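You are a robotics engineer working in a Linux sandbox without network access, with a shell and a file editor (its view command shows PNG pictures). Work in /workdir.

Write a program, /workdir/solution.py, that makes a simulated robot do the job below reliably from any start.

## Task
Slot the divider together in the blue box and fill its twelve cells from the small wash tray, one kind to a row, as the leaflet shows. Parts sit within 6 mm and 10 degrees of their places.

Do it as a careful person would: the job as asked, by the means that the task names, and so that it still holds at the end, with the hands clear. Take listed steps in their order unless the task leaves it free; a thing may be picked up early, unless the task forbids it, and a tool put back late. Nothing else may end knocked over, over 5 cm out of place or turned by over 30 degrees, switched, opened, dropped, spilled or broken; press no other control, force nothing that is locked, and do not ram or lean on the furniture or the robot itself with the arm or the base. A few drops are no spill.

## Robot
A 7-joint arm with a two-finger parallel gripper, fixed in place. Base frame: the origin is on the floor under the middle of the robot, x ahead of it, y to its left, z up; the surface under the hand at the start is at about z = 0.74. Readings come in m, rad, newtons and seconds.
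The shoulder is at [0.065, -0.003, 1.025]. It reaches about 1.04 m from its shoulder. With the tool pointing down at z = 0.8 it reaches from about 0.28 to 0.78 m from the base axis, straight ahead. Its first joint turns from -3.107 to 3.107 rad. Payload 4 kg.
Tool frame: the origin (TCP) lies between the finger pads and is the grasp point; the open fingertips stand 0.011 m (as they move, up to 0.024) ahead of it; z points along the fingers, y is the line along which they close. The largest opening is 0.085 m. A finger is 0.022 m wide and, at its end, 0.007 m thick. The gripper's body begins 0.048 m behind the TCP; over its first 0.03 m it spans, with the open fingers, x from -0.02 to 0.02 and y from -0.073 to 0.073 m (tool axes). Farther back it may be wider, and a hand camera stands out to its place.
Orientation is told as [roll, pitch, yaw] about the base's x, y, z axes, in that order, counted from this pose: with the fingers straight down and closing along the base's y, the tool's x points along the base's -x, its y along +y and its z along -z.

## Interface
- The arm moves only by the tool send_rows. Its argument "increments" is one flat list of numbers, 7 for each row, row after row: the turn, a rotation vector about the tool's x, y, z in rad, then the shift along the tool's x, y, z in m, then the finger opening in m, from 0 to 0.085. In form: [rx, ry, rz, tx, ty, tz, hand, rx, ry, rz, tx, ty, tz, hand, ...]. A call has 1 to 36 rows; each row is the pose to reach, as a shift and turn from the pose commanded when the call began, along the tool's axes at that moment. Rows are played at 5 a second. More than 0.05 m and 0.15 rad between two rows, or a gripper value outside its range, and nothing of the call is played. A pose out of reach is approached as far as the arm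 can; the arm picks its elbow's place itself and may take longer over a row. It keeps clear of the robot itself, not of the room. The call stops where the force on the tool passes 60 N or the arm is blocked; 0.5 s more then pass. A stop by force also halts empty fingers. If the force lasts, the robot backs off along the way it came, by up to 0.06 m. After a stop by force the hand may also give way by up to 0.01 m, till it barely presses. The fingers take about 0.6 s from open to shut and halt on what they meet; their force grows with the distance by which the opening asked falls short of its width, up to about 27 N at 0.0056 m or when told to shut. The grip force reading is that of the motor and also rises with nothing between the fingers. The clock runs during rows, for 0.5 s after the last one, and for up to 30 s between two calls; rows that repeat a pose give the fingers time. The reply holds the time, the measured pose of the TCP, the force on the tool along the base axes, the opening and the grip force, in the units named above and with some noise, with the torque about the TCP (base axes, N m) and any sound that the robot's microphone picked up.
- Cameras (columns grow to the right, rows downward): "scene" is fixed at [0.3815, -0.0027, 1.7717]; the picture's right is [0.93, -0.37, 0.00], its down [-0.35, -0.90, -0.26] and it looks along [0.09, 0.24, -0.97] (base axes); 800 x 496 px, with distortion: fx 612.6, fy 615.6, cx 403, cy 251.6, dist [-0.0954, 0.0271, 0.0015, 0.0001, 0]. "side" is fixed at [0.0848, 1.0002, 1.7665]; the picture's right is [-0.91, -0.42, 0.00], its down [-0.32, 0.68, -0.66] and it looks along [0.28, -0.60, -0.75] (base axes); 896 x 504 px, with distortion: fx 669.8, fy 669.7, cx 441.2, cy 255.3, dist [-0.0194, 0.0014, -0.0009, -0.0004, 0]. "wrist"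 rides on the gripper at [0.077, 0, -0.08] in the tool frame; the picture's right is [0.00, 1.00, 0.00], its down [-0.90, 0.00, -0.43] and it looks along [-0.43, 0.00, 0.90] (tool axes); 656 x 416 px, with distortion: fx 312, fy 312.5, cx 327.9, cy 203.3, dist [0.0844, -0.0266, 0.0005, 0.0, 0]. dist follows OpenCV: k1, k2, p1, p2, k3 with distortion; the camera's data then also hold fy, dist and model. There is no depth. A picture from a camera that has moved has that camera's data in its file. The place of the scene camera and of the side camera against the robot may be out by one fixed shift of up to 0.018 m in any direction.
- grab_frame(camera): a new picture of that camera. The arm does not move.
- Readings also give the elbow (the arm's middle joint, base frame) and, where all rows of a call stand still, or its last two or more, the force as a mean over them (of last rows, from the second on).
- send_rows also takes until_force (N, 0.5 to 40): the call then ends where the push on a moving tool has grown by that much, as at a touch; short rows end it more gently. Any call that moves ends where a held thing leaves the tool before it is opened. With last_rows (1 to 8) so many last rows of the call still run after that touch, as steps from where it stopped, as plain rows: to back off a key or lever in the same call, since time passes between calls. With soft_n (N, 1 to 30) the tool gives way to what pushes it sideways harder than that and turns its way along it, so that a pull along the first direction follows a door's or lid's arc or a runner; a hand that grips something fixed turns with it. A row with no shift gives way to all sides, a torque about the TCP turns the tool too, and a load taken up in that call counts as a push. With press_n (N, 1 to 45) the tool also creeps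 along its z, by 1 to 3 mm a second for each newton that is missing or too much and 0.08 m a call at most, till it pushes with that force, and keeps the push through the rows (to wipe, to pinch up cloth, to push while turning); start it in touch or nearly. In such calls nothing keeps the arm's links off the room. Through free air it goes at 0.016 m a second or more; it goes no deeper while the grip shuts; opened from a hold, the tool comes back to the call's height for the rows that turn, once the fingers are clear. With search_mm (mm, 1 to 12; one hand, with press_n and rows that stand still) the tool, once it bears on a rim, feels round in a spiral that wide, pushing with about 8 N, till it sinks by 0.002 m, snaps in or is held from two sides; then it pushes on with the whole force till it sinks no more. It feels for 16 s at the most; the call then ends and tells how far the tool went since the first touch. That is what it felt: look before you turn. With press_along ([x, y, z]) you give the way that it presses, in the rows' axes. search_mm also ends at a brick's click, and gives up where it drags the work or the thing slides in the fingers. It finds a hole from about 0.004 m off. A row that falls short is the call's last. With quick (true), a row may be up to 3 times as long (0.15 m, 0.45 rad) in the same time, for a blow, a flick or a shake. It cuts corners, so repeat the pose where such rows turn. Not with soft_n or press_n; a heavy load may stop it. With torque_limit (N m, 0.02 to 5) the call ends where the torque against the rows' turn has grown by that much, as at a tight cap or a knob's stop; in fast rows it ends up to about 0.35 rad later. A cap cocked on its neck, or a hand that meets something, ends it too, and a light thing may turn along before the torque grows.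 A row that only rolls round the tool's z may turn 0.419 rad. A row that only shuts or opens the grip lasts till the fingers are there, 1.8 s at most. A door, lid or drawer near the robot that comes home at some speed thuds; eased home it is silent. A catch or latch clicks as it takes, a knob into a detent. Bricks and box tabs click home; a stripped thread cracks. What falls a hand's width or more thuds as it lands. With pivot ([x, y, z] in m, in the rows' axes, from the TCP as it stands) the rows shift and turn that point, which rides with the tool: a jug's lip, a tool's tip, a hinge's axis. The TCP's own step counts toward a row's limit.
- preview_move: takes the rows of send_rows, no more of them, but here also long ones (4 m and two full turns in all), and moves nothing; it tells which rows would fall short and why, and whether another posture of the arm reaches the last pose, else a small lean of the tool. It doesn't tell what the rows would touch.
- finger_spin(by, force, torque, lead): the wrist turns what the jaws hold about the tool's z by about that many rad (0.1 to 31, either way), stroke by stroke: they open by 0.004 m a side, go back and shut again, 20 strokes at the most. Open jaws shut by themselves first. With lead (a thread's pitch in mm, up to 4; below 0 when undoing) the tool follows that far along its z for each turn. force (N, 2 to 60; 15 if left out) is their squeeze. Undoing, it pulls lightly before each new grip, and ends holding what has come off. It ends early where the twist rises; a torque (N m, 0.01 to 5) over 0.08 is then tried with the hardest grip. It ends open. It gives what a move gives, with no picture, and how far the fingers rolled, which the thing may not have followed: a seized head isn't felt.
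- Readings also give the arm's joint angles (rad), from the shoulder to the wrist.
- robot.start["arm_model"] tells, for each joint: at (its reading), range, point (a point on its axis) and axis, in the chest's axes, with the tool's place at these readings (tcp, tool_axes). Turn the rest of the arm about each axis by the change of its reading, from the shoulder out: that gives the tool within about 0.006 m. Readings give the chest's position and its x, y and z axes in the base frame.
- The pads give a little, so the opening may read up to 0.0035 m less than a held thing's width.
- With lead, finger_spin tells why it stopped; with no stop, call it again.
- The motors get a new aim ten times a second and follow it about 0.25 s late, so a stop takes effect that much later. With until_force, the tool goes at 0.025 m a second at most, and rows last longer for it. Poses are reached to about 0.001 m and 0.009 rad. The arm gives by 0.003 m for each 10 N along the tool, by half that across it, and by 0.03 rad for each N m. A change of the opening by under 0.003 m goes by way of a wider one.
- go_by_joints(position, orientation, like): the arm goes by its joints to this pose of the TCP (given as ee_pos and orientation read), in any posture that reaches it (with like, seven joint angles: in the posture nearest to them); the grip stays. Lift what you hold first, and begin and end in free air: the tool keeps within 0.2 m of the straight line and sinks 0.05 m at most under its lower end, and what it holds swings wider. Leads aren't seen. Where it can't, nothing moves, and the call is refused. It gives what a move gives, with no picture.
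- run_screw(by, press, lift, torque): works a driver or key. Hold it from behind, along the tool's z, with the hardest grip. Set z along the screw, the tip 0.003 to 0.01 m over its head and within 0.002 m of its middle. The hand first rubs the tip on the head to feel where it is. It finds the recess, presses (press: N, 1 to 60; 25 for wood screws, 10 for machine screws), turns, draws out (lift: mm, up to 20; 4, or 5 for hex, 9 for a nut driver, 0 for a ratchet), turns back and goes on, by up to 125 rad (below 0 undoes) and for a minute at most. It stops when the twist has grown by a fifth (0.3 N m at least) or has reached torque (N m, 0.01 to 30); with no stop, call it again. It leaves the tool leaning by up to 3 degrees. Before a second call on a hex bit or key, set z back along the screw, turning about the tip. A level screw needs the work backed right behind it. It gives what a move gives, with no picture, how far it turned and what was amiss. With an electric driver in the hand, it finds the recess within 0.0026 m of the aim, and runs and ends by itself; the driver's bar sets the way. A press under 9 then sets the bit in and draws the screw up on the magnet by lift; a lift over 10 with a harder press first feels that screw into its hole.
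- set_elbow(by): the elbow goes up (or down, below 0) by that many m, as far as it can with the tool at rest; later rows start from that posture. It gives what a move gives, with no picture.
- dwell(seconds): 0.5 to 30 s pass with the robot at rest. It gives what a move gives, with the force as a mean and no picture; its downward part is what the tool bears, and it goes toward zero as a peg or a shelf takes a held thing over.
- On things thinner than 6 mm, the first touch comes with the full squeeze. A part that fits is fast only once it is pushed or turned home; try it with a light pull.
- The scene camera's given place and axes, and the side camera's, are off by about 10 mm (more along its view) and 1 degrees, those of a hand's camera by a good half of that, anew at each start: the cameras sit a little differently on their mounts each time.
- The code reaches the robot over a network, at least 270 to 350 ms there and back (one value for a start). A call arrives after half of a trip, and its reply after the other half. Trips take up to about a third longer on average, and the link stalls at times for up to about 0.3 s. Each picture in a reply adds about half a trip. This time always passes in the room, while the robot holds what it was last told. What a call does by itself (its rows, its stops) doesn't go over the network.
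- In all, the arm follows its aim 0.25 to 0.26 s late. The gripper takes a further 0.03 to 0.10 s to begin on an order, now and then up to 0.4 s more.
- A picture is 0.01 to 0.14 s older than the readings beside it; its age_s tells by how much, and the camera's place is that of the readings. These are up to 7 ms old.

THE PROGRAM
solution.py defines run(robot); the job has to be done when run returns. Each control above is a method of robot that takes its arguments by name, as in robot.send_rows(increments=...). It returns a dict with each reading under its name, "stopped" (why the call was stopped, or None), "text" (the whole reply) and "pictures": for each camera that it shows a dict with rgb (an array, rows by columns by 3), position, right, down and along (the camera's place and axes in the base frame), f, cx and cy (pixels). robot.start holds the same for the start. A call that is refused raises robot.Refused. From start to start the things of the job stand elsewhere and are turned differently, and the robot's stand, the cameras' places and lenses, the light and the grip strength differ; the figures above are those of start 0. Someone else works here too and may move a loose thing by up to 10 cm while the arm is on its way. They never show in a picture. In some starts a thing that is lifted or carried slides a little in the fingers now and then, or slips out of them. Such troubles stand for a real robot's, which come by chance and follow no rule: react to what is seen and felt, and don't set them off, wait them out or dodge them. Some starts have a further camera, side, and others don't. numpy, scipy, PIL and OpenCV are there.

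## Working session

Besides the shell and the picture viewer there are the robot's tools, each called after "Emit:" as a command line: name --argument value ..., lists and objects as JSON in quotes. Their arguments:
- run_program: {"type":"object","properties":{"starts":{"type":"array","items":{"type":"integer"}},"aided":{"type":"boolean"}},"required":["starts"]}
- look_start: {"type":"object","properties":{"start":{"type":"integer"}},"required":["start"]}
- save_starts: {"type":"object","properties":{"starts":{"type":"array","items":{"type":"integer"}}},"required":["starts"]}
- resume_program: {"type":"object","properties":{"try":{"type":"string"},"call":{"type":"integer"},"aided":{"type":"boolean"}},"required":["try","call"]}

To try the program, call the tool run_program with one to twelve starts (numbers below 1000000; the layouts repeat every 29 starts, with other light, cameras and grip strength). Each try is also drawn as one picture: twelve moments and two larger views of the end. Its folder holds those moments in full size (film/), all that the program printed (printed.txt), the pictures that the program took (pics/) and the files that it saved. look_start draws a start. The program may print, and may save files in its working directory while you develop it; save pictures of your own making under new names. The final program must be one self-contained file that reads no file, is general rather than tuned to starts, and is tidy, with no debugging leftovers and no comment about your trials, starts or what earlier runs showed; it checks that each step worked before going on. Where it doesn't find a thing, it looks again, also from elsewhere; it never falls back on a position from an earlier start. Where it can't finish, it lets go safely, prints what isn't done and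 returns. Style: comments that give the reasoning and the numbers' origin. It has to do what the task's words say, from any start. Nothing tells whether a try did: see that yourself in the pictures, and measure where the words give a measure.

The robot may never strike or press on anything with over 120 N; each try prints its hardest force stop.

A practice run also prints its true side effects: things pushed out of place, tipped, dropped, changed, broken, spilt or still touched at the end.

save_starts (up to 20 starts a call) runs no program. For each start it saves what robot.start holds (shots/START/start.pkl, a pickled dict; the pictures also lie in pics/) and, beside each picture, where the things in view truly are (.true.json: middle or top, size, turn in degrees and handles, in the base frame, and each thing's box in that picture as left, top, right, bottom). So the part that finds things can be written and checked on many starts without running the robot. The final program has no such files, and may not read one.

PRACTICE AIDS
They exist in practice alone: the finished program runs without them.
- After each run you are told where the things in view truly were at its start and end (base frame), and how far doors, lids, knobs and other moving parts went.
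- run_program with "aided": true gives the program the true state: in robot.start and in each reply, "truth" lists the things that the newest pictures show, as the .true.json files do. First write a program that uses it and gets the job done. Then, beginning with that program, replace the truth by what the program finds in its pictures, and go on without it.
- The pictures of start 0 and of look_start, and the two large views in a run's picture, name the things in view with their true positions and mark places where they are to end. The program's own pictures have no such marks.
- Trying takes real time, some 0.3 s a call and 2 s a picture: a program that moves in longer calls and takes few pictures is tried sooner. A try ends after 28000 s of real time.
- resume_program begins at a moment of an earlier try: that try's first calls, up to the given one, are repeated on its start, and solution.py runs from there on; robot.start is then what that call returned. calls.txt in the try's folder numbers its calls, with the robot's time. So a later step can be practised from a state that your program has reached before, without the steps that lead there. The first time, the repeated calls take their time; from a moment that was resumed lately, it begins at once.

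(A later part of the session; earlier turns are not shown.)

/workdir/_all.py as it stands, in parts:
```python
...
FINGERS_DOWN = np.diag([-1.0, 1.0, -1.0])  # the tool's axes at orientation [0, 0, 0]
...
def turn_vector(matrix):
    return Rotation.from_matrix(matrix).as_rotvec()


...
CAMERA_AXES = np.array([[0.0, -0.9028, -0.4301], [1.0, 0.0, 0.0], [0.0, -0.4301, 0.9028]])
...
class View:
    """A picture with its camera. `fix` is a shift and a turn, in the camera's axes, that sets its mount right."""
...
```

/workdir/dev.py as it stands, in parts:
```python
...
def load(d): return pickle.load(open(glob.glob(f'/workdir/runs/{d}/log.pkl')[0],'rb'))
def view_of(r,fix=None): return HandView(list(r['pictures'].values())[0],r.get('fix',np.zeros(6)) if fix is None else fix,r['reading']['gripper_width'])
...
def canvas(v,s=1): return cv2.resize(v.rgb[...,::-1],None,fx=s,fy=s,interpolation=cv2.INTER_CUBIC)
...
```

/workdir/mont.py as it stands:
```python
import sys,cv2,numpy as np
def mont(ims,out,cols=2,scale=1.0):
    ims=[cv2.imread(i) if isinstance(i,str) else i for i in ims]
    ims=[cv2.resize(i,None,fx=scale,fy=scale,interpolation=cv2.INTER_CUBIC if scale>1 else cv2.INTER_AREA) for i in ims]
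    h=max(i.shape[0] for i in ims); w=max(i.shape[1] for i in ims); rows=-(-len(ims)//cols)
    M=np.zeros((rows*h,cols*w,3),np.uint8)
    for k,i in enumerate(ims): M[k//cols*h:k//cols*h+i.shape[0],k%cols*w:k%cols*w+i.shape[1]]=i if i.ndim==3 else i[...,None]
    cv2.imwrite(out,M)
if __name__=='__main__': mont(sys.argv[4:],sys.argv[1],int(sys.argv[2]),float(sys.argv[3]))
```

Emit:
run_program --starts '[2002,2005,2006,2008]' --aided true

```text
start 2002: the program ran to its end; ended at 928 s after 491 calls; force stops 0; side effects: none; picture: runs/032_start2002/film.png
truly, at the start (base frame, m): blue divider box middle [0.453, 0.478, 0.763], turned 44.0 degrees; long divider strip middle [0.393, 0.641, 0.771], turned -66.0 degrees; long divider strip middle [0.359, 0.626, 0.771], turned -66.0 degrees; short divider strip middle [0.324, 0.61, 0.771], turned -66.0 degrees; short divider strip middle [0.289, 0.595, 0.771], turned -66.0 degrees; short divider strip middle [0.254, 0.579, 0.771], turned -66.0 degrees; brass hose tail middle [0.761, 0.184, 0.77], turned 17.0 degrees; brass hose tail middle [0.538, 0.378, 0.77], turned 16.0 degrees; brass hose tail middle [0.474, 0.257, 0.77], turned -63.0 degrees; brass hose tail middle [0.888, 0.277, 0.77], turned 83.0 degrees; red capped nipple middle [0.705, 0.122, 0.769], turned -127.0 degrees; red capped nipple middle [0.581, 0.156, 0.769], turned 110.0 degrees; red capped nipple middle [0.538, 0.196, 0.769], turned 18.0 degrees; red capped nipple middle [0.852, 0.371, 0.769], turned 54.0 degrees; green collared coupling middle [0.697, 0.225, 0.774], turned -176.0 degrees; green collared coupling middle [0.604, 0.425, 0.768], turned -78.0 degrees
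truly, at the end (base frame, m): blue divider box middle [0.451, 0.471, 0.763], turned 44.0 degrees; long divider strip middle [0.437, 0.486, 0.765], turned -136.0 degrees; long divider strip middle [0.466, 0.455, 0.765], turned -136.0 degrees; short divider strip middle [0.482, 0.499, 0.765], turned -46.0 degrees; short divider strip middle [0.451, 0.471, 0.765], turned -46.0 degrees; short divider strip middle [0.421, 0.441, 0.765], turned -46.0 degrees; brass hose tail middle [0.464, 0.426, 0.776], turned -16.0 degrees; brass hose tail middle [0.526, 0.483, 0.776], turned -16.0 degrees; brass hose tail middle [0.434, 0.397, 0.776], turned -16.0 degrees; brass hose tail middle [0.496, 0.455, 0.776], turned 44.0 degrees; red capped nipple middle [0.409, 0.427, 0.775], turned -136.0 degrees; red capped nipple middle [0.436, 0.456, 0.775], turned 165.0 degrees; red capped nipple middle [0.467, 0.486, 0.775], turned 43.0 degrees; red capped nipple middle [0.495, 0.514, 0.775], turned 44.0 degrees; green collared coupling middle [0.438, 0.517, 0.774], turned -137.0 degrees; green collared coupling middle [0.408, 0.487, 0.774], turned -16.0 degrees
The divider and all twelve fittings were seen in their places.

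start 2005: the program ran to its end; ended at 1008 s after 492 calls; force stops 0; side effects: none; picture: runs/032_start2005/film.png
truly, at the start (base frame, m): blue divider box middle [0.424, 0.494, 0.763], turned -132.0 degrees; long divider strip middle [0.307, 0.625, 0.771], turned -74.0 degrees; long divider strip middle [0.27, 0.614, 0.771], turned -74.0 degrees; short divider strip middle [0.234, 0.603, 0.771], turned -74.0 degrees; short divider strip middle [0.197, 0.593, 0.771], turned -74.0 degrees; short divider strip middle [0.161, 0.582, 0.771], turned -74.0 degrees; brass hose tail middle [0.533, 0.45, 0.77], turned -153.0 degrees; brass hose tail middle [0.55, 0.301, 0.776], turned 157.0 degrees; brass hose tail middle [0.814, 0.282, 0.77], turned 113.0 degrees; brass hose tail middle [0.692, 0.165, 0.77], turned 9.0 degrees; red capped nipple middle [0.329, 0.382, 0.769], turned -121.0 degrees; red capped nipple middle [0.449, 0.32, 0.769], turned 168.0 degrees; red capped nipple middle [0.518, 0.379, 0.769], turned 180.0 degrees; red capped nipple middle [0.659, 0.119, 0.769], turned 132.0 degrees; green collared coupling middle [0.798, 0.379, 0.768], turned -138.0 degrees; green collared coupling middle [0.392, 0.274, 0.768], turned -80.0 degrees
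truly, at the end (base frame, m): blue divider box middle [0.424, 0.494, 0.763], turned -132.0 degrees; long divider strip middle [0.408, 0.508, 0.765], turned -132.0 degrees; long divider strip middle [0.44, 0.48, 0.765], turned -132.0 degrees; short divider strip middle [0.452, 0.525, 0.765], turned -42.0 degrees; short divider strip middle [0.424, 0.494, 0.765], turned -42.0 degrees; short divider strip middle [0.396, 0.462, 0.765], turned -42.0 degrees; brass hose tail middle [0.435, 0.569, 0.776], turned -131.0 degrees; brass hose tail middle [0.351, 0.474, 0.776], turned 166.0 degrees; brass hose tail middle [0.407, 0.538, 0.776], turned 109.0 degrees; brass hose tail middle [0.378, 0.507, 0.776], turned -133.0 degrees; red capped nipple middle [0.437, 0.508, 0.775], turned -132.0 degrees; red capped nipple middle [0.408, 0.478, 0.775], turned 168.0 degrees; red capped nipple middle [0.382, 0.446, 0.775], turned 168.0 degrees; red capped nipple middle [0.468, 0.541, 0.775], turned 166.0 degrees; green collared coupling middle [0.469, 0.482, 0.774], turned -72.0 degrees; green collared coupling middle [0.413, 0.419, 0.774], turned -14.0 degrees
a short strip is not where it was; looking again
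a short strip is not where it was; looking again
The divider and all twelve fittings were seen in their places.

start 2006: the program ran to its end; ended at 827 s after 424 calls; force stops 0; side effects: none; picture: runs/032_start2006/film.png
truly, at the start (base frame, m): blue divider box middle [0.507, 0.144, 0.763], turned -114.0 degrees; long divider strip middle [0.679, 0.382, 0.771], turned -75.0 degrees; long divider strip middle [0.643, 0.372, 0.771], turned -75.0 degrees; short divider strip middle [0.606, 0.362, 0.771], turned -75.0 degrees; short divider strip middle [0.569, 0.353, 0.771], turned -75.0 degrees; short divider strip middle [0.532, 0.343, 0.771], turned -75.0 degrees; brass hose tail middle [0.433, -0.094, 0.77], turned -67.0 degrees; brass hose tail middle [0.643, 0.033, 0.77], turned 45.0 degrees; brass hose tail middle [0.792, -0.223, 0.77], turned -178.0 degrees; brass hose tail middle [0.398, -0.167, 0.77], turned 132.0 degrees; red capped nipple middle [0.492, -0.285, 0.769], turned -30.0 degrees; red capped nipple middle [0.66, -0.13, 0.775], turned 105.0 degrees; red capped nipple middle [0.688, -0.242, 0.769], turned -36.0 degrees; red capped nipple middle [0.473, -0.004, 0.769], turned 37.0 degrees; green collared coupling middle [0.582, -0.29, 0.768], turned -50.0 degrees; green collared coupling middle [0.648, 0.167, 0.768], turned -86.0 degrees
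truly, at the end (base frame, m): blue divider box middle [0.506, 0.145, 0.763], turned -115.0 degrees; long divider strip middle [0.524, 0.137, 0.765], turned 65.0 degrees; long divider strip middle [0.486, 0.154, 0.765], turned -114.0 degrees; short divider strip middle [0.523, 0.184, 0.765], turned 156.0 degrees; short divider strip middle [0.505, 0.145, 0.765], turned 155.0 degrees; short divider strip middle [0.488, 0.107, 0.765], turned 156.0 degrees; brass hose tail middle [0.552, 0.147, 0.776], turned -54.0 degrees; brass hose tail middle [0.569, 0.185, 0.776], turned 65.0 degrees; brass hose tail middle [0.517, 0.071, 0.776], turned 125.0 degrees; brass hose tail middle [0.533, 0.109, 0.776], turned 126.0 degrees; red capped nipple middle [0.531, 0.201, 0.775], turned -57.0 degrees; red capped nipple middle [0.495, 0.126, 0.775], turned 126.0 degrees; red capped nipple middle [0.478, 0.087, 0.775], turned -56.0 degrees; red capped nipple middle [0.514, 0.163, 0.775], turned 66.0 degrees; green collared coupling middle [0.44, 0.105, 0.774], turned -115.0 degrees; green collared coupling middle [0.492, 0.219, 0.774], turned -55.0 degrees
The divider and all twelve fittings were seen in their places.

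start 2008: the program ran to its end; ended at 1157 s after 559 calls; force stops 0; side effects: none; picture: runs/032_start2008/film.png
truly, at the start (base frame, m): blue divider box middle [0.565, 0.384, 0.763], turned -50.0 degrees; long divider strip middle [0.424, 0.563, 0.771], turned -46.0 degrees; long divider strip middle [0.397, 0.536, 0.771], turned -46.0 degrees; short divider strip middle [0.37, 0.51, 0.771], turned -46.0 degrees; short divider strip middle [0.343, 0.483, 0.771], turned -46.0 degrees; short divider strip middle [0.315, 0.456, 0.771], turned -46.0 degrees; brass hose tail middle [0.597, 0.087, 0.77], turned -134.0 degrees; brass hose tail middle [0.621, 0.231, 0.776], turned 157.0 degrees; brass hose tail middle [0.735, 0.192, 0.776], turned 141.0 degrees; brass hose tail middle [0.498, 0.213, 0.77], turned -25.0 degrees; red capped nipple middle [0.9, 0.299, 0.769], turned 56.0 degrees; red capped nipple middle [0.873, 0.188, 0.769], turned 22.0 degrees; red capped nipple middle [0.393, 0.387, 0.769], turned 141.0 degrees; red capped nipple middle [0.802, 0.133, 0.769], turned -144.0 degrees; green collared coupling middle [0.711, 0.025, 0.768], turned 89.0 degrees; green collared coupling middle [0.755, 0.065, 0.768], turned -113.0 degrees
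truly, at the end (base frame, m): blue divider box middle [0.565, 0.383, 0.763], turned -50.0 degrees; long divider strip middle [0.581, 0.396, 0.765], turned 130.0 degrees; long divider strip middle [0.549, 0.369, 0.765], turned 130.0 degrees; short divider strip middle [0.591, 0.351, 0.765], turned -140.0 degrees; short divider strip middle [0.565, 0.382, 0.765], turned -140.0 degrees; short divider strip middle [0.537, 0.415, 0.765], turned -140.0 degrees; brass hose tail middle [0.611, 0.392, 0.776], turned -111.0 degrees; brass hose tail middle [0.638, 0.362, 0.776], turned 124.0 degrees; brass hose tail middle [0.556, 0.457, 0.776], turned -164.0 degrees; brass hose tail middle [0.585, 0.426, 0.776], turned 10.0 degrees; red capped nipple middle [0.605, 0.334, 0.775], turned 130.0 degrees; red capped nipple middle [0.525, 0.43, 0.775], turned 10.0 degrees; red capped nipple middle [0.551, 0.398, 0.775], turned 130.0 degrees; red capped nipple middle [0.581, 0.365, 0.775], turned -171.0 degrees; green collared coupling middle [0.493, 0.404, 0.774], turned 71.0 degrees; green collared coupling middle [0.576, 0.305, 0.774], turned 70.0 degrees
a green coupling slipped from the fingers; looking again
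a green coupling is not where it was; looking again
The divider and all twelve fittings were seen in their places.
```

```bash
cd /workdir && python sumup.py 032; grep -n "above\|TROUBLE\|^==\|SURVEY" runs/032_start2005/out.txt | head -40; echo; grep -n "   box\|^==\|BLOCK\|lean\|hold" runs/032_start2002/out.txt | cut -c1-170 | head -90
```

```text
032_start2002 S 0 {l2, s3} [] | H:long[-2.5 -2.3 -4.8][-0.5 -0.5 -4.8]t0 | B:long | H:long[ 0.3  0.1 -6.5][ 0.3  0.1 -6.5]t0 | B:long | H:long[ 0.6  0.2 -6.3][ 0.6  0.2 -6.3]t0 | H:long[-0.9 -0.9 -6.4][ 0.9  0.6 -6.4]t0 | H:long[ 0.9  1.  -6. ][ 0.9  1.  -6. ]t0 | B:long | H:long[ 1.   1.4 -6.1][ 1.   1.4 -6.1]t0 | H:short[ 2.7 -3.  -5.2][ 1.5 -1.2 -5.3]t0 | B:short | H:short[ 1.3 -0.8 -5.9][ 1.3 -0.8 -5.9]t0 | H:short[ 2.6 -2.4 -6. ][ 1.4 -0.6 -6. ]t1 | B:short | H:short[ 0.9 -1.5 -6. ][ 1.  -1.6 -6. ]t0 | B:short | H:short[ 1.2 -1.4 -5.1][ 1.2 -1.4 -5.1]t0 | H:short[ 2.5 -2.7 -5.5][ 1.6 -1.1 -5.5]t0 | B:short | H:short[ 2.  -0.8 -6.2][ 1.8 -0.7 -6.2]t0 | H:hose[-1.  -5.5 -4.8][-1.  -5.5 -4.8]t0 | H:hose[-2.5 -0.9 -7.2][-2.5 -0.9 -7.2]t0 | H:hose[ 2.  -7.6 -4.4][ 2.  -7.6 -4.4]t9 | H:hose[ 1.4 -1.4 -6.4][ 1.4 -1.4 -6.4]t4 | H:red[-3.8 -2.7 -6.3][-3.8 -2.7 -6.3]t0 | H:red[-2.2 -3.3 -6.3][-2.2 -3.3 -6.3]t0 | H:red[ 0.5 -6.4 -3.7][ 0.5 -6.4 -3.7]t8 | H:red[ 0.3  0.2 -6.8][ 0.3  0.2 -6.8]t0 | H:green[-0.2 -3.6 -6.9][-0.2 -3.6 -6.9]t0 | H:green[ 0.2 -3.  -7.7][ 0.2 -3.  -7.7]t0 | FINAL 15 worst mm/yaw/tilt [3.33 1.   0.  ]
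032_start2005 S 0 {s3, l2} [] | !a short is not where it was | S 2 {s3} [] | !a short is not where it was | S 2 {s3} [] | FINAL 15 worst mm/yaw/tilt [1.99 2.   0.  ]
032_start2006 S 0 {l2, s3} [] | FINAL 15 worst mm/yaw/tilt [2.7 2.  0. ]
032_start2008 S 0 {l2, s3} [] | H:long[-1.   0.7  4. ][-0.5 -0.2  4. ]t0 | B:short | !a green coupling slipped | S 15 {g2} [] | !a green coupling is not where it was | S 15 {g2} [(green coupling, 112)] | via:green | via:green | FINAL 15 worst mm/yaw/tilt [3.83 6.   0.  ]
32:SURVEY done 0 parts {'green coupling': 4, 'red nipple': 4, 'hose tail': 4, 'short strip': 3, 'long strip': 2} []
33:== long strip [0.27 0.61 0.75] 0
39:   above [-0.21 -0.02  0.  ] 0.088 0.979 0.652 T[ 0.1 -0.1  0. ] 0.3 tilt 0
63:== long strip [0.31 0.62 0.75] 0
69:   above [0.06 0.09 0.  ] -0.244 0.973 0.664 T[-0.3 -0.5  0. ] 0.3 tilt 0
93:== short strip [0.16 0.58 0.75] 0
99:   above [0.31 0.36 0.  ] -0.038 0.781 -0.011 T[-0.5 -0.2  0. ] 0.4 tilt 0
100:TROUBLE a short strip is not where it was
140:SURVEY done 2 parts {'green coupling': 4, 'red nipple': 4, 'hose tail': 4, 'short strip': 3} []
141:== short strip [0.16 0.58 0.75] 0
147:   above [0.26 0.81 0.  ] 0.372 0.789 -0.0 T[-0.4 -0.1  0. ] 0.3 tilt 0
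148:TROUBLE a short strip is not where it was
188:SURVEY done 2 parts {'green coupling': 4, 'red nipple': 4, 'hose tail': 4, 'short strip': 3} []
189:== short strip [0.16 0.58 0.75] 0
195:   above [0.2  0.31 0.  ] -0.209 0.777 0.022 T[-0.4 -0.2  0. ] 0.4 tilt 0
222:== short strip [0.2  0.59 0.75] 0
228:   above [0.6  0.17 0.  ] -0.041 0.952 0.19 T[ 0.3 -0.5  0. ] 0.3 tilt 0
254:== short strip [0.23 0.6  0.75] 0
260:   above [0.72 0.31 0.  ] 0.122 0.992 0.356 T[-0.4  0.3  0. ] 0.3 tilt 0
282:== hose tail [0.55 0.3  0.75] 0
285:   pic 67 above
286:   above [-0.61 -0.08  0.  ] 1.349 0.64 0.308 T[-0.8  0.6  0. ] 1.6 tilt 0
307:== hose tail [0.53 0.45 0.74] 0
310:   pic 70 above
311:   above [ 0.31 -0.07  0.  ] -0.639 0.917 0.812 T[0.2 0.4 0. ] -0.8 tilt 0
332:== hose tail [0.69 0.16 0.74] 0
335:   pic 73 above
336:   above [-0.47 -0.35  0.  ] 1.544 0.906 0.849 T[ 0.3 -0.6  0. ] 0.1 tilt 0
372:== hose tail [0.81 0.28 0.74] 0
375:   pic 79 above
376:   above [ 0.78 -0.3   0.  ] -0.709 1.0 0.842 T[0.7 0.3 0. ] -0.5 tilt 0
400:== red nipple [0.33 0.38 0.74] 0
403:   pic 82 above
404:   above [-0.    0.57  0.  ] 0.007 0.774 0.754 T[-0.1  0.9  0. ] 0.5 tilt 0
428:== red nipple [0.45 0.32 0.74] 0
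431:   pic 85 above
432:   above [0.25 0.65 0.  ] 0.546 0.857 0.781 T[0.2 0.3 0. ] 0.2 tilt 0
456:== red nipple [0.52 0.38 0.74] 0
459:   pic 88 above
460:   above [0.19 0.53 0.  ] 0.019 0.821 0.795 T[0.2 0.5 0. ] -0.5 tilt 0

33:== long strip [0.36 0.63 0.75] 0
50:   hold [2.64 0.22 0.47] 0.976 T[-2.5 -2.3 -4.8] 0.5 tilt 0 T[-0.5 -0.5 -4.8] 0.5 tilt 0
51:   box [0.97 0.1  0.  ] -0.044 0.986 T[-0.4 -0.7  0. ] 0.3 tilt 0
58:   lean [ 1.2   0.35 38.6 ] [ 1.25 -0.16  2.08] [-0.02  0.11  0.  ]
59:   BLOCKED [-1.   -0.08 -0.  ]
63:   hold [0.02 0.02 0.  ] 0.976 T[ 0.3  0.1 -6.5] 0.4 tilt 0 T[ 0.3  0.1 -6.5] 0.4 tilt 0
64:   box [0.8  0.26 0.  ] -0.157 0.99 T[-0.8 -0.4  0. ] 0.1 tilt 0
70:   lean [ 0.28 -0.84 38.7 ] [1.63 0.26 1.76] [ 0.04  0.03 -0.02]
71:   BLOCKED [-0.88  0.47 -0.  ]
75:   hold [0. 0. 0.] 0.976 T[ 0.6  0.2 -6.3] -0.0 tilt 0 T[ 0.6  0.2 -6.3] -0.0 tilt 0
76:   box [0.01 0.17 0.  ] -0.083 0.986 T[-0.7 -0.6  0. ] 0.1 tilt 0
83:   lean [-0.48 -0.26 36.8 ] [0.07 0.17 0.06] [-0.    0.01  0.01]
90:   box [ 1.61 -0.1   0.  ] -0.165 0.985 T[-0.9 -0.6  0. ] -0.1 tilt 0
92:== long strip [0.39 0.64 0.75] 0
108:   hold [2.2 0.2 0.8] 0.984 T[-0.9 -0.9 -6.4] 0.3 tilt 0 T[ 0.9  0.6 -6.4] 0.3 tilt 0
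109:   box [-0.6   0.11  0.  ] 0.061 0.746 T[-0.4 -0.3  0. ] -0.0 tilt 0
114:   hold [0.03 0.02 0.01] 0.976 T[ 0.9  1.  -6. ] 0.2 tilt 0 T[ 0.9  1.  -6. ] 0.2 tilt 0
115:   box [0.41 0.16 0.  ] -0.011 0.979 T[-0.6 -0.1  0. ] -0.1 tilt 0
121:   lean [ 0.62  0.19 38.7 ] [ 1.01 -0.07  1.86] [0.03 0.09 0.06]
122:   BLOCKED [-0.96  0.27 -0.  ]
126:   hold [ 0.   -0.01  0.  ] 0.984 T[ 1.   1.4 -6.1] 0.2 tilt 0 T[ 1.   1.4 -6.1] 0.2 tilt 0
127:   box [ 0.26 -0.06  0.  ] 0.062 0.971 T[-0.8 -0.2  0. ] 0.0 tilt 0
133:   lean [ 0.06 -0.61 36.59] [-0.07 -0.14 -0.11] [ 0.02 -0.05 -0.07]
140:   box [2.06 0.14 0.  ] 0.169 0.985 T[-1.2 -0.8  0. ] 0.2 tilt 0
142:== short strip [0.25 0.58 0.75] 0
158:   hold [2.1  0.36 0.  ] 0.964 T[ 2.7 -3.  -5.2] -0.0 tilt 0 T[ 1.5 -1.2 -5.3] -0.0 tilt 0
159:   box [-1.35  1.32  0.  ] 0.04 0.983 T[ 0.7 -0.8  0. ] 0.2 tilt 0
166:   lean [ 0.09 -1.19 39.2 ] [1.19 0.84 2.68] [ 0.05  0.05 -0.03]
167:   BLOCKED [-0.4  -0.92 -0.  ]
171:   hold [-0.    0.01  0.  ] 0.988 T[ 1.3 -0.8 -5.9] 0.4 tilt 0 T[ 1.3 -0.8 -5.9] 0.4 tilt 0
172:   box [ 0.37 -0.29  0.  ] 0.025 0.983 T[ 0.3 -0.8  0. ] 0.2 tilt 0
179:   lean [-0.39  0.14 36.7 ] [0.4  0.15 0.03] [ 0.01 -0.01  0.01]
186:   box [0.85 1.82 0.  ] 0.188 0.987 T[ 0.9 -0.7  0. ] 0.4 tilt 0
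188:== short strip [0.29 0.59 0.75] 0
203:   hold [2.19 0.36 0.  ] 0.988 T[ 2.6 -2.4 -6. ] 0.3 tilt 1 T[ 1.4 -0.6 -6. ] 0.3 tilt 1
204:   box [ 0.09 -0.01  0.  ] 0.003 0.98 T[ 0.8 -0.8  0. ] 0.4 tilt 0
210:   lean [ 0.91 -0.88 38.5 ] [1.83 1.22 3.15] [ 0.04  0.11 -0.06]
211:   BLOCKED [-0.12 -0.99 -0.  ]
215:   hold [-0.13  0.01  0.  ] 0.988 T[ 0.9 -1.5 -6. ] 0.2 tilt 0 T[ 1.  -1.6 -6. ] 0.2 tilt 0
216:   box [-0.15 -0.17  0.  ] -0.03 0.98 T[ 0.8 -0.5  0. ] 0.4 tilt 0
223:   lean [ 0.48 -0.27 38.  ] [0.82 0.09 2.69] [-0.03  0.13 -0.02]
224:   BLOCKED [ 0.2  -0.98 -0.  ]
228:   hold [-0.05  0.    0.  ] 0.976 T[ 1.2 -1.4 -5.1] 0.3 tilt 0 T[ 1.2 -1.4 -5.1] 0.3 tilt 0
229:   box [-0.14 -0.08  0.  ] 0.009 0.983 T[ 0.9 -0.4  0. ] 0.4 tilt 0
240:   box [1.13 0.44 0.  ] -0.184 0.987 T[ 0.4 -0.5  0. ] 0.2 tilt 0
242:== short strip [0.32 0.61 0.75] 0
259:   hold [1.78 0.55 0.  ] 0.619 T[ 2.5 -2.7 -5.5] -0.5 tilt 0 T[ 1.6 -1.1 -5.5] -0.5 tilt 0
260:   box [ 0.21 -0.08  0.  ] 0.029 0.98 T[ 0.2 -0.6  0. ] 0.3 tilt 0
267:   lean [ 0.59 -0.22 37.9 ] [ 2.05 -0.22  2.57] [-0.    0.06  0.04]
268:   BLOCKED [-0.05 -1.   -0.  ]
272:   hold [ 0.19 -0.07  0.  ] 0.631 T[ 2.  -0.8 -6.2] 0.0 tilt 0 T[ 1.8 -0.7 -6.2] 0.0 tilt 0
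273:   box [-0.08  0.3   0.  ] -0.199 0.983 T[ 0.4 -0.7  0. ] 0.1 tilt 0
281:   lean [-0.6   0.31 38.7 ] [0.95 0.11 1.37] [-0.05  0.11  0.01]
284:   lean [-0.24  0.1  36.  ] [0.39 0.09 0.31] [-0.01  0.01  0.01]
291:   box [0.37 0.91 0.  ] -0.21 0.983 T[ 0.8 -0.6  0. ] -0.2 tilt 0
293:== hose tail [0.47 0.26 0.74] 0
306:   hold [0. 0. 0.] 0.156 T[-1.  -5.5 -4.8] -0.2 tilt 0 T[-1.  -5.5 -4.8] -0.2 tilt 0
307:   box [ 1.45 -0.49  0.  ] -0.17 0.976 T[-0.6 -1.3  0. ] -0.3 tilt 0
319:   box [-0.55  0.14  0.  ] 0.13 0.963 T[-0.1 -1.   0. ] -0.2 tilt 0
321:== hose tail [0.54 0.38 0.74] 0
333:   hold [0. 0. 0.] 0.156 T[-2.5 -0.9 -7.2] -0.4 tilt 0 T[-2.5 -0.9 -7.2] -0.4 tilt 0
334:   box [-0.08 -1.05  0.  ] 0.042 0.982 T[-0.8 -0.2  0. ] -0.2 tilt 0
346:   box [-0.06 -0.11  0.  ] -0.042 0.963 T[-0.8 -0.1  0. ] -0.2 tilt 0
348:== hose tail [0.76 0.18 0.74] 0
362:   hold [0. 0. 0.] 0.275 T[ 2.  -7.6 -4.4] 0.7 tilt 9 T[ 2.  -7.6 -4.4] 0.7 tilt 9
363:   box [0.22 2.27 0.  ] 0.113 0.955 T[ 0.6 -1.9  0. ] -0.1 tilt 0
375:   box [-0.3  -0.88  0.  ] -0.12 0.976 T[ 0.2 -1.   0. ] -0.2 tilt 0
377:== hose tail [0.89 0.28 0.74] 0
391:   hold [0. 0. 0.] 0.054 T[ 1.4 -1.4 -6.4] 0.0 tilt 4 T[ 1.4 -1.4 -6.4] 0.0 tilt 4
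392:   box [-0.48 -0.67  0.  ] 0.054 0.989 T[ 0.1 -0.2  0. ] -0.1 tilt 0
403:   box [-0.25 -1.1   0.  ] -0.011 0.983 T[-0.5  0.8  0. ] -0.2 tilt 0
405:== red nipple [0.54 0.2  0.74] 0
418:   hold [0. 0. 0.] 0.299 T[-3.8 -2.7 -6.3] 0.9 tilt 0 T[-3.8 -2.7 -6.3] 0.9 tilt 0
419:   box [1.27 0.59 0.  ] -0.036 0.967 T[-1.  -0.6  0. ] -0.2 tilt 0
431:   box [-0.32  0.15  0.  ] -0.029 0.973 T[-0.6 -0.4  0. ] -0.2 tilt 0
433:== red nipple [0.58 0.16 0.74] 0
447:   hold [0. 0. 0.] 0.515 T[-2.2 -3.3 -6.3] -1.5 tilt 0 T[-2.2 -3.3 -6.3] -1.5 tilt 0
448:   box [0.09 0.36 0.  ] 0.029 0.966 T[-0.5 -0.8  0. ] -0.2 tilt 0
460:   box [-0.14 -0.17  0.  ] -0.011 0.974 T[-0.5 -0.5  0. ] -0.2 tilt 0
462:== red nipple [0.7  0.12 0.74] 0
475:   hold [0. 0. 0.] 0.255 T[ 0.5 -6.4 -3.7] 0.2 tilt 8 T[ 0.5 -6.4 -3.7] 0.2 tilt 8
476:   box [-0.15  2.03  0.  ] 0.15 0.904 T[ 1.  -1.9  0. ] -0.1 tilt 0
488:   box [-0.03 -1.28  0.  ] -0.141 0.976 T[ 0.2 -1.   0. ] -0.2 tilt 0
490:== red nipple [0.85 0.37 0.74] 0
505:   hold [0. 0. 0.] 0.169 T[ 0.3  0.2 -6.8] -0.2 tilt 0 T[ 0.3  0.2 -6.8] -0.2 tilt 0
506:   box [-0.41 -0.95  0.  ] 0.009 0.979 T[-0.2 -0.   0. ] -0.2 tilt 0
519:   box [ 0.68 -0.59  0.  ] 0.002 0.972 T[-1.1 -0.   0. ] -0.2 tilt 0
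521:== green coupling [0.5  0.31 0.74] 0
534:   hold [0. 0. 0.] 0.528 T? T?
535:   box [-0.26  1.2   0.  ] 0.023 0.982 T[-0.1 -0.7  0. ] -0.2 tilt 0
```

```bash
cd /workdir && sed -n 26,92p runs/032_start2002/out.txt | cut -c1-220; cat > t66.py <<'E'
from dev import *
for d in ['032_start2002','032_start2005','032_start2006','032_start2008']:
    D=load(d); print(d,D['log'][-1]['fix']*1e3)
    for i,r in enumerate(D['log'][:45]):
        if r['tag']=='hover':
            v=view_of(r); print(i,(v.tool[0]-r['reading']['ee_pos'])*1e3, r['pictures']['wrist']['age_s'])
D=load('032_start2005')
I=[i for i,r in enumerate(D['log']) if r['tag']=='strip'][4:6]
rows=[]
for i in I:
    v=view_of(D['log'][i]); rows.append(np.hstack([canvas(v),cv2.cvtColor((v.part*255).astype(np.uint8),cv2.COLOR_GRAY2BGR)]))
cv2.imwrite('v/t.png',np.vstack(rows))
E
./py t66.py
```

```text
   pic 10 box
   play 15  t 57.3 err [-0.03  0.03 -0.23] [-0.52 -2.3  -0.91] z 0.871 F [0.6 1.3 0.1] w 0.01 
   pic 11 box
   play 15  t 61.7 err [-0.88  0.29  0.32] [ 3.68 -3.47 -0.31] z 0.944 F [ 0.4 -0.9 -0.1] w 0.01 
   pic 12 box
box [453.22 478.06 740.  ] -135.649 fix [ -3.37   5.62 -19.67  -5.01  -4.    -0.11] [0.9  0.61 0.91]
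SURVEY done 0 parts {'red nipple': 4, 'hose tail': 4, 'green coupling': 4, 'long strip': 2, 'short strip': 3} []
== long strip [0.36 0.63 0.75] 0
   plan pitch 10 0.023 via None
   play 10  t 75.4 err [-0.12 -0.1  -0.17] [-1.48  2.98  2.78] z 0.949 F [0.4 0.1 1.2] w 0.01 
   pic 13 strip
   play 8  t 78.3 err [-0.35  0.36 -0.97] [ 1.71  0.46 -0.58] z 0.948 F [ 0.4  0.4 -0.7] w 0.01 
   pic 14 strip
   above [-0.35 -0.15  0.  ] 0.119 0.994 0.672 T[-0.2 -0.7  0. ] 0.0 tilt 0
   play 5  t 80.7 err [ 0.04 -0.83  0.35] [ 2.38  3.2  -2.72] z 0.865 F [-1.3 -0.9 -0.6] w 0.024 
   play 3  t 82.1 err [0.06 0.32 0.05] [ 2.37  3.21 -2.79] z 0.835 F [-0.1 -0.6  0.4] w 0.024 
   play 9 {'until_force': 4.0} t 84.7 err [-0.04 -0.28 -0.85] [ 2.37  3.21 -2.79] z 0.794 F [ 0.4 -0.3  0.1] w 0.024 
   play 1 {'until_force': 4.0} t 85.8 err [-0.14 -0.08  1.05] [ 3.29  3.61 -3.79] z 0.795 F [ 0.5  0.4 -0.5] w 0.024 
   play 1 {'until_force': 4.0} t 86.8 err [-0.24 -0.18 -0.55] [ 2.37  3.21 -2.79] z 0.794 F [ 0.2 -0.8  0.3] w 0.024 
   play 4  t 88.8 err [-0.24 -0.08 -0.35] [ 2.37  3.21 -2.79] z 0.794 F [0.1 0.1 0.2] w 0.003 
   play 6 {'until_force': 12} t 90.8 err [ 0.16  0.62 -0.25] [ 4.2   4.02 -2.79] z 0.819 F [-0.2 -0.4  0.3] w 0.003 
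   play 4  t 92.5 err [-0.04  0.72  0.2 ] [ 2.37  3.21 -2.79] z 0.864 F [ 0.5 -0.6 -0.5] w 0.003 
   play 11  t 95.5 err [1.74 1.23 0.26] [-2.49 -3.09 -0.17] z 0.93 F [ 0.8  0.1 -0.3] w 0.003 
   pic 15 hover
   hold [2.64 0.22 0.47] 0.976 T[-2.5 -2.3 -4.8] 0.5 tilt 0 T[-0.5 -0.5 -4.8] 0.5 tilt 0
   box [0.97 0.1  0.  ] -0.044 0.986 T[-0.4 -0.7  0. ] 0.3 tilt 0
   play 4  t 97.8 err [0.31 0.59 0.2 ] [-1.08 -1.71  0.95] z 0.864 F [1.1 0.3 0.2] w 0.003 
   play 4  t 99.4 err [0.21 0.69 0.7 ] [-1.08 -1.71  0.95] z 0.865 F [ 0.4  0.6 -0.3] w 0.003 
   play 7 {'until_force': 4.0} t 101.6 err [-0.09  0.39 -0.7 ] [-1.08 -1.71  2.95] z 0.831 F [-1.3 -0.9 -0.2] w 0.003 
   play 1 {'until_force': 4.0} t 102.7 err [ 0.11  0.39 -0.4 ] [-1.08 -1.71  2.95] z 0.832 F [0.1 0.2 0.4] w 0.003 
   play 26 {'until_force': 3} t 104.6 err [ 0.11  0.59 46.4 ] [-1.08 -1.71  2.95] z 0.828 F [-0.6 -0.3 -0.3] w 0.003 stopped in row 6: the force on the tool changed by
   play 4  t 106.2 err [0.5 0.5 0.7] [-2.1   3.55 -1.83] z 0.827 F [0.6 1.  2.9] w 0.003 
   lean [ 1.2   0.35 38.6 ] [ 1.25 -0.16  2.08] [-0.02  0.11  0.  ]
   BLOCKED [-1.   -0.08 -0.  ]
   play 4  t 107.9 err [-0.4 -0.4 -0.6] [-0. -0.  0.] z 0.865 F [ 1.1 -0.1  0. ] w 0.003 
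   play 4  t 109.5 err [-0.11 -1.55 -1.44] [-1.08 -1.71  2.95] z 0.929 F [-0.9 -0.5  0.4] w 0.003 
   pic 16 hover
   hold [0.02 0.02 0.  ] 0.976 T[ 0.3  0.1 -6.5] 0.4 tilt 0 T[ 0.3  0.1 -6.5] 0.4 tilt 0
   box [0.8  0.26 0.  ] -0.157 0.99 T[-0.8 -0.4  0. ] 0.1 tilt 0
   play 4  t 111.7 err [ 2.78 -0.11 -1.4 ] [ 2.47  4.53 -3.1 ] z 0.863 F [-0.1  0.1 -0.2] w 0.003 
   play 4  t 113.3 err [ 2.58 -0.01 -1.1 ] [ 2.47  4.53 -3.1 ] z 0.863 F [0.3 0.6 1.5] w 0.003 
   play 7 {'until_force': 4.0} t 115.5 err [-0.02 -0.31 -0.6 ] [ 2.47  4.53 -3.1 ] z 0.832 F [-0.9  0.5  0.2] w 0.003 
   play 26 {'until_force': 3} t 117.2 err [-0.22 -1.21 46.5 ] [ 1.09  5.96 -3.11] z 0.828 F [ 0.4 -0.9  1.5] w 0.003 stopped in row 4: the force on the tool changed by
   play 4  t 118.8 err [1.  0.8 0.7] [ 2.81 -0.08 -1.66] z 0.827 F [1.5 1.8 2.6] w 0.003 
   lean [ 0.28 -0.84 38.7 ] [1.63 0.26 1.76] [ 0.04  0.03 -0.02]
   BLOCKED [-0.88  0.47 -0.  ]
   play 4  t 120.5 err [ 0.3  0.7 -0.4] [ 1.39 -1.44 -1.  ] z 0.866 F [ 0.1  0.3 -1. ] w 0.003 
   play 4  t 122.1 err [0.48 2.29 1.26] [-0.38 -1.02 -3.14] z 0.931 F [-0.9  0.5 -0.2] w 0.003 
   pic 17 hover
   hold [0. 0. 0.] 0.976 T[ 0.6  0.2 -6.3] -0.0 tilt 0 T[ 0.6  0.2 -6.3] -0.0 tilt 0
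   box [0.01 0.17 0.  ] -0.083 0.986 T[-0.7 -0.6  0. ] 0.1 tilt 0
   play 4  t 124.3 err [-0.47  1.18  1.2 ] [-0.38 -1.02 -1.7 ] z 0.865 F [-0.5 -0.4  0.4] w 0.003 
   play 4  t 125.9 err [-0.47  1.28  1.3 ] [-1.8  -2.39 -2.05] z 0.865 F [-0.9  0.1 -0.4] w 0.003 
   play 7 {'until_force': 4.0} t 128.1 err [ 0.53  0.78 -0.2 ] [-0.38 -1.02 -1.7 ] z 0.832 F [-0.6 -0.2 -0.4] w 0.003 
   play 1 {'until_force': 4.0} t 129.1 err [-0.07 -0.12 -0.1 ] [-0.38 -1.02 -1.7 ] z 0.832 F [ 0.3 -0.1 -0.6] w 0.003 
   play 26 {'until_force': 3} t 131.2 err [ 0.13 -0.62 44.8 ] [-1.8  -2.39 -2.05] z 0.826 F [-0.6  0.4 -0.9] w 0.003 stopped in row 6: the force on the tool changed by
   play 4  t 132.8 err [-0.3  0.1  0.5] [1.42 1.37 0.35] z 0.825 F [-0.4  0.5  0.1] w 0.003 
   lean [-0.48 -0.26 36.8 ] [0.07 0.17 0.06] [-0.    0.01  0.01]
   play 22 {'until_force': 3} t 137.8 err [0.13 1.08 7.5 ] [-1.1  -3.11 -2.05] z 0.789 F [-0.4 -0.9  1.6] w 0.003 stopped in row 21: the force on the tool changed b
   play 4  t 139.4 err [-0.5 -0.9  0. ] [ 2.1  -0.76  0.18] z 0.789 F [-0.5  0.2  1.2] w 0.011 
   play 5 {'until_force': 12} t 141.2 err [-0.5 -0.7 -1.1] [ 0.68 -2.12 -0.18] z 0.807 F [-0.2  0.3  0.5] w 0.011 
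   play 4  t 142.8 err [-1.   -0.9  -1.52] [ 0.68 -2.12 -0.18] z 0.863 F [ 0.1  0.3 -0.5] w 0.011 
   play 4  t 144.5 err [ 0.17 -0.36 -0.98] [1.44 1.39 4.36] z 0.936 F [-1.2 -0.6  0.1] w 0.011 
   pic 18 done
   box [ 1.61 -0.1   0.  ] -0.165 0.985 T[-0.9 -0.6  0. ] -0.1 tilt 0
   seated? ('long strip', 0, 0.021, 0) [-0.23 -0.38  0.  ] 0.014 0.966 T[-1.4 -1.3  0. ] -0.1 tilt 0
== long strip [0.39 0.64 0.75] 0
032_start2002 [ -3.37   5.62 -19.67  -5.01  -4.    -0.11]
15 [-1.72 -1.46 -5.21] 0.051
16 [-1.42 -1.32 -6.18] 0.043
17 [-1.29 -1.43 -6.74] 0.023
21 [-0.19 -0.43 -6.32] 0.05
23 [-0.54 -0.11 -6.67] 0.03
24 [-0.85 -0.13 -6.86] 0.046
28 [ 2.13 -2.4  -5.75] 0.02
29 [ 1.76 -2.32 -5.51] 0.046
33 [ 1.73 -2.32 -5.62] 0.024
34 [ 1.99 -2.07 -5.51] 0.044
35 [ 2.17 -2.3  -5.58] 0.027
39 [ 2.64 -1.98 -5.25] 0.026
40 [ 2.11 -2.43 -6.37] 0.041
43 [-0.74 -4.94 -4.68] 0.036
032_start2005 [-2.4  -1.28 -7.67  2.06  4.37  1.27]
15 [-0.18  0.13  0.93] 0.033
19 [-0.08  0.58  0.59] 0.03
032_start2006 [ 3.28  1.1  -7.38  3.26 -8.54 -5.97]
15 [0.25 0.24 0.42] 0.032
19 [-0.25 -1.    0.98] 0.026
23 [0.08 0.74 0.79] 0.026
27 [-0.05 -0.27  0.8 ] 0.05
31 [0.49 0.42 0.69] 0.037
34 [-0.39 -0.18  0.85] 0.042
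37 [-0.09 -0.04  0.76] 0.052
40 [0.43 0.1  0.8 ] 0.037
43 [0.01 0.33 1.04] 0.045
032_start2008 [-1.19  2.24  4.1  -0.75 -1.68  0.27]
15 [ 0.08 -0.12  1.14] 0.054
19 [ 0.34 -0.23  0.63] 0.034
23 [ 0.38 -0.5   1.11] 0.049
27 [ 0.08 -0.16  0.8 ] 0.042
31 [-0.05 -0.55  0.6 ] 0.047
32 [ 0.22 -0.41  0.44] 0.029
35 [ 0.02 -0.86  1.11] 0.038
38 [ 0.39 -0.81  1.1 ] 0.043
41 [ 0.14 -0.63  0.75] 0.027
44 [ 0.16 -0.55  1.11] 0.054
```

View /workdir/v/t.png

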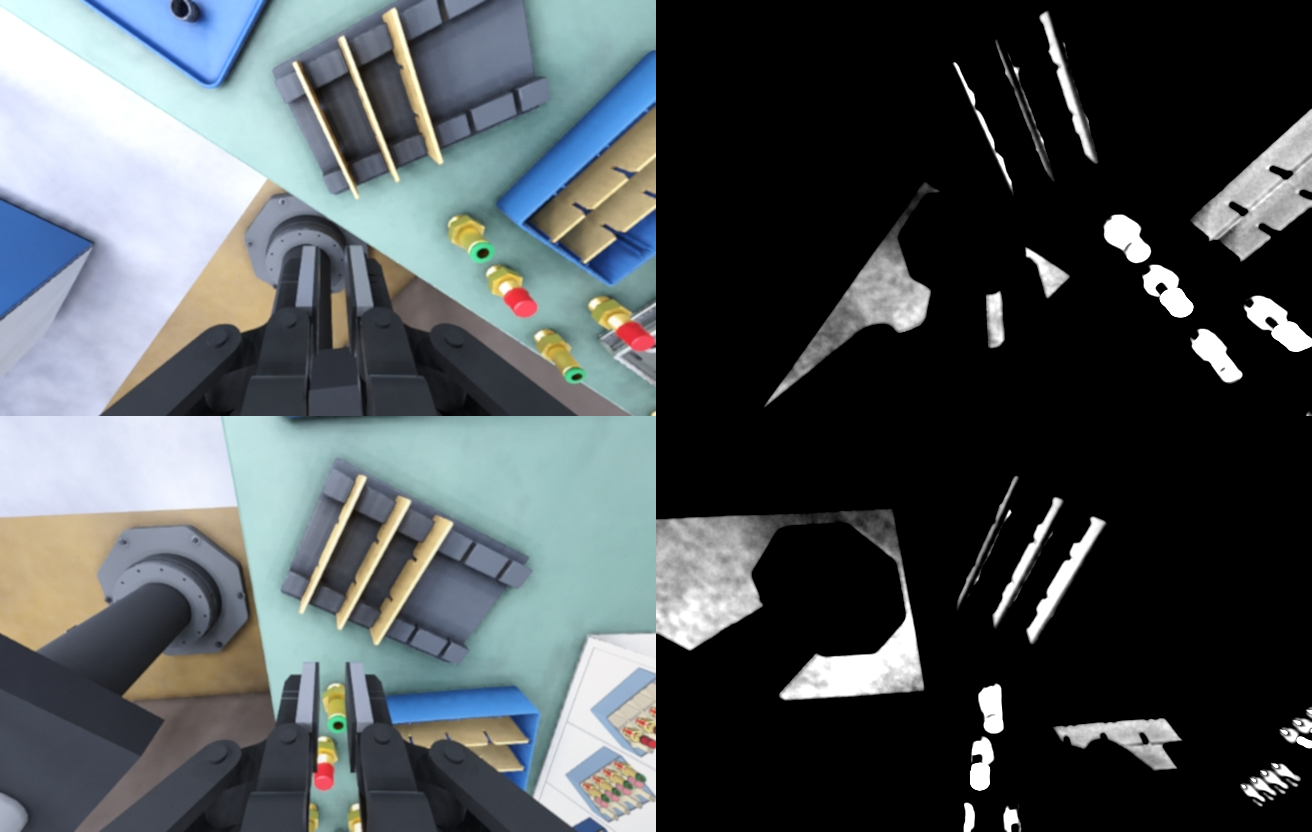

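```bash
cd /workdir && cat > t67.py <<'E'
from dev import *
def show(n,s,fix=None):
    w=s['pictures']['wrist']; R=Rotation.from_euler('xyz',s['orientation']).as_matrix()@FINGERS_DOWN
    v=View(w); print(n,(v.p0-s['ee_pos'])@R*1e3, turn_vector((R@CAMERA_AXES).T@v.R0)*1e3, w['f'],w['cx'],w['cy'],w['rgb'].shape[:2], '' if fix is None else fix*1e3)
for f in sorted(glob.glob('shots/*/start.pkl'),key=lambda f:int(f.split('/')[1])): show(f.split('/')[1],pickle.load(open(f,'rb')))
for d in sorted(glob.glob('runs/03*/log.pkl')):
    D=pickle.load(open(d,'rb')); show(d[5:-8],D['start'],D['log'][-1]['fix'])
E
./py t67.py
```

```text
0 [ 77.   -0.1 -80.8] [-0.   -1.58  0.7 ] 312.0 327.9 203.3 (416, 656) 
1 [ 77.    0.2 -80.7] [-0.04  0.03  1.01] 312.0 327.9 203.3 (416, 656) 
2 [ 76.8  -0.1 -80.7] [-0.76  1.73  0.22] 312.0 327.9 203.3 (416, 656) 
3 [ 77.1   0.1 -80.5] [0.67 0.95 0.2 ] 312.0 327.9 203.3 (416, 656) 
4 [ 76.9  -0.2 -80.7] [1.88 2.97 1.79] 312.0 327.9 203.3 (416, 656) 
5 [ 76.9  -0.3 -80.9] [-0.67  0.96 -0.48] 312.0 327.9 203.3 (416, 656) 
6 [ 76.6  -0.2 -80.7] [-0.89 -0.81  1.5 ] 312.0 327.9 203.3 (416, 656) 
7 [ 77.3  -0.2 -80.6] [0.36 0.69 0.42] 312.0 327.9 203.3 (416, 656) 
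8 [ 77.14  -0.05 -80.95] [-0.33 -0.23  0.26] 312.0 327.9 203.3 (416, 656) 
9 [ 76.9   0.3 -80.8] [-1.21  1.19 -1.31] 312.0 327.9 203.3 (416, 656) 
10 [ 77.6   -0.19 -80.7 ] [-1.16 -0.25 -1.35] 312.0 327.9 203.3 (416, 656) 
11 [ 77.4  -0.1 -81.2] [0.67 0.23 2.  ] 312.0 327.9 203.3 (416, 656) 
12 [ 76.7   0.  -80.7] [-0.58 -0.79 -0.7 ] 312.0 327.9 203.3 (416, 656) 
13 [ 76.7   -0.12 -81.1 ] [ 0.31  1.23 -0.22] 312.0 327.9 203.3 (416, 656) 
14 [ 76.8  -0.1 -80.6] [-1.12 -0.11  0.29] 312.0 327.9 203.3 (416, 656) 
15 [ 76.72  -0.35 -80.98] [ 0.55 -1.22 -0.01] 312.0 327.9 203.3 (416, 656) 
16 [ 77.    0.1 -80.9] [-0.04  1.12 -1.16] 312.0 327.9 203.3 (416, 656) 
17 [ 76.84  -0.24 -80.65] [-2.11  0.47 -0.67] 312.0 327.9 203.3 (416, 656) 
18 [ 77.2   -0.45 -80.7 ] [ 0.09  0.57 -0.24] 312.0 327.9 203.3 (416, 656) 
19 [ 77.04   0.26 -80.85] [ 0.75 -1.02  0.27] 312.0 327.9 203.3 (416, 656) 
20 [ 77.2  -0.1 -80.7] [-0.27  0.07  0.12] 312.0 327.9 203.3 (416, 656) 
21 [ 76.8  -0.1 -80.7] [-1.38  0.47  1.84] 312.0 327.9 203.3 (416, 656) 
22 [ 77.1  -0.2 -80.6] [ 0.4   1.53 -0.23] 312.0 327.9 203.3 (416, 656) 
23 [ 77.   -0.2 -80.8] [1.66 0.21 0.21] 312.0 327.9 203.3 (416, 656) 
24 [ 76.5  -0.2 -80.4] [-0.98  1.53 -0.77] 312.0 327.9 203.3 (416, 656) 
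25 [ 77.04  -0.05 -80.65] [ 0.21  1.02 -0.15] 312.0 327.9 203.3 (416, 656) 
26 [ 77.3   0.1 -80.5] [ 1.34 -0.66  0.55] 312.0 327.9 203.3 (416, 656) 
27 [ 77.1   0.3 -80.6] [ 1.79  1.91 -0.51] 312.0 327.9 203.3 (416, 656) 
28 [ 76.7   0.2 -81.1] [-2.01  0.13 -0.85] 312.0 327.9 203.3 (416, 656) 
032_start2002 [ 73.8   0.1 -74.2] [-1.56 -0.28  0.05] 312.0 327.9 203.3 (416, 656) [ -3.37   5.62 -19.67  -5.01  -4.    -0.11]
032_start2005 [ 77.    0.1 -80.8] [ 0.54 -0.59 -0.35] 312.0 327.9 203.3 (416, 656) [-2.4  -1.28 -7.67  2.06  4.37  1.27]
032_start2006 [ 76.6   0.  -80.6] [0.45 1.09 2.19] 312.0 327.9 203.3 (416, 656) [ 3.28  1.1  -7.38  3.26 -8.54 -5.97]
032_start2008 [ 76.5   0.  -80.9] [-2.42 -1.69 -1.17] 312.0 327.9 203.3 (416, 656) [-1.19  2.24  4.1  -0.75 -1.68  0.27]
```

Emit:
save_starts --starts '[3001,3002,3003,3004,3005,3006,3007,3008,3009,3010,3011,3012,3013,3014,3015,3016,3017,3018,3019,3020]'

```text
shots/3001: start.pkl, pics/000_scene.true.json, pics/000_wrist.true.json, pics/000_side.true.json
shots/3002: start.pkl, pics/000_scene.true.json, pics/000_wrist.true.json, pics/000_side.true.json
shots/3003: start.pkl, pics/000_scene.true.json, pics/000_wrist.true.json, pics/000_side.true.json
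shots/3004: start.pkl, pics/000_scene.true.json, pics/000_wrist.true.json, pics/000_side.true.json
shots/3005: start.pkl, pics/000_scene.true.json, pics/000_wrist.true.json, pics/000_side.true.json
shots/3006: start.pkl, pics/000_scene.true.json, pics/000_wrist.true.json, pics/000_side.true.json
shots/3007: start.pkl, pics/000_scene.true.json, pics/000_wrist.true.json, pics/000_side.true.json
shots/3008: start.pkl, pics/000_scene.true.json, pics/000_wrist.true.json, pics/000_side.true.json
shots/3009: start.pkl, pics/000_scene.true.json, pics/000_wrist.true.json, pics/000_side.true.json
shots/3010: start.pkl, pics/000_scene.true.json, pics/000_wrist.true.json, pics/000_side.true.json
shots/3011: start.pkl, pics/000_scene.true.json, pics/000_wrist.true.json, pics/000_side.true.json
shots/3012: start.pkl, pics/000_scene.true.json, pics/000_wrist.true.json, pics/000_side.true.json
shots/3013: start.pkl, pics/000_scene.true.json, pics/000_wrist.true.json, pics/000_side.true.json
shots/3014: start.pkl, pics/000_scene.true.json, pics/000_wrist.true.json, pics/000_side.true.json
shots/3015: start.pkl, pics/000_scene.true.json, pics/000_wrist.true.json, pics/000_side.true.json
shots/3016: start.pkl, pics/000_scene.true.json, pics/000_wrist.true.json, pics/000_side.true.json
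shots/3017: start.pkl, pics/000_scene.true.json, pics/000_wrist.true.json, pics/000_side.true.json
shots/3018: start.pkl, pics/000_scene.true.json, pics/000_wrist.true.json, pics/000_side.true.json
shots/3019: start.pkl, pics/000_scene.true.json, pics/000_wrist.true.json, pics/000_side.true.json
shots/3020: start.pkl, pics/000_scene.true.json, pics/000_wrist.true.json, pics/000_side.true.json
```

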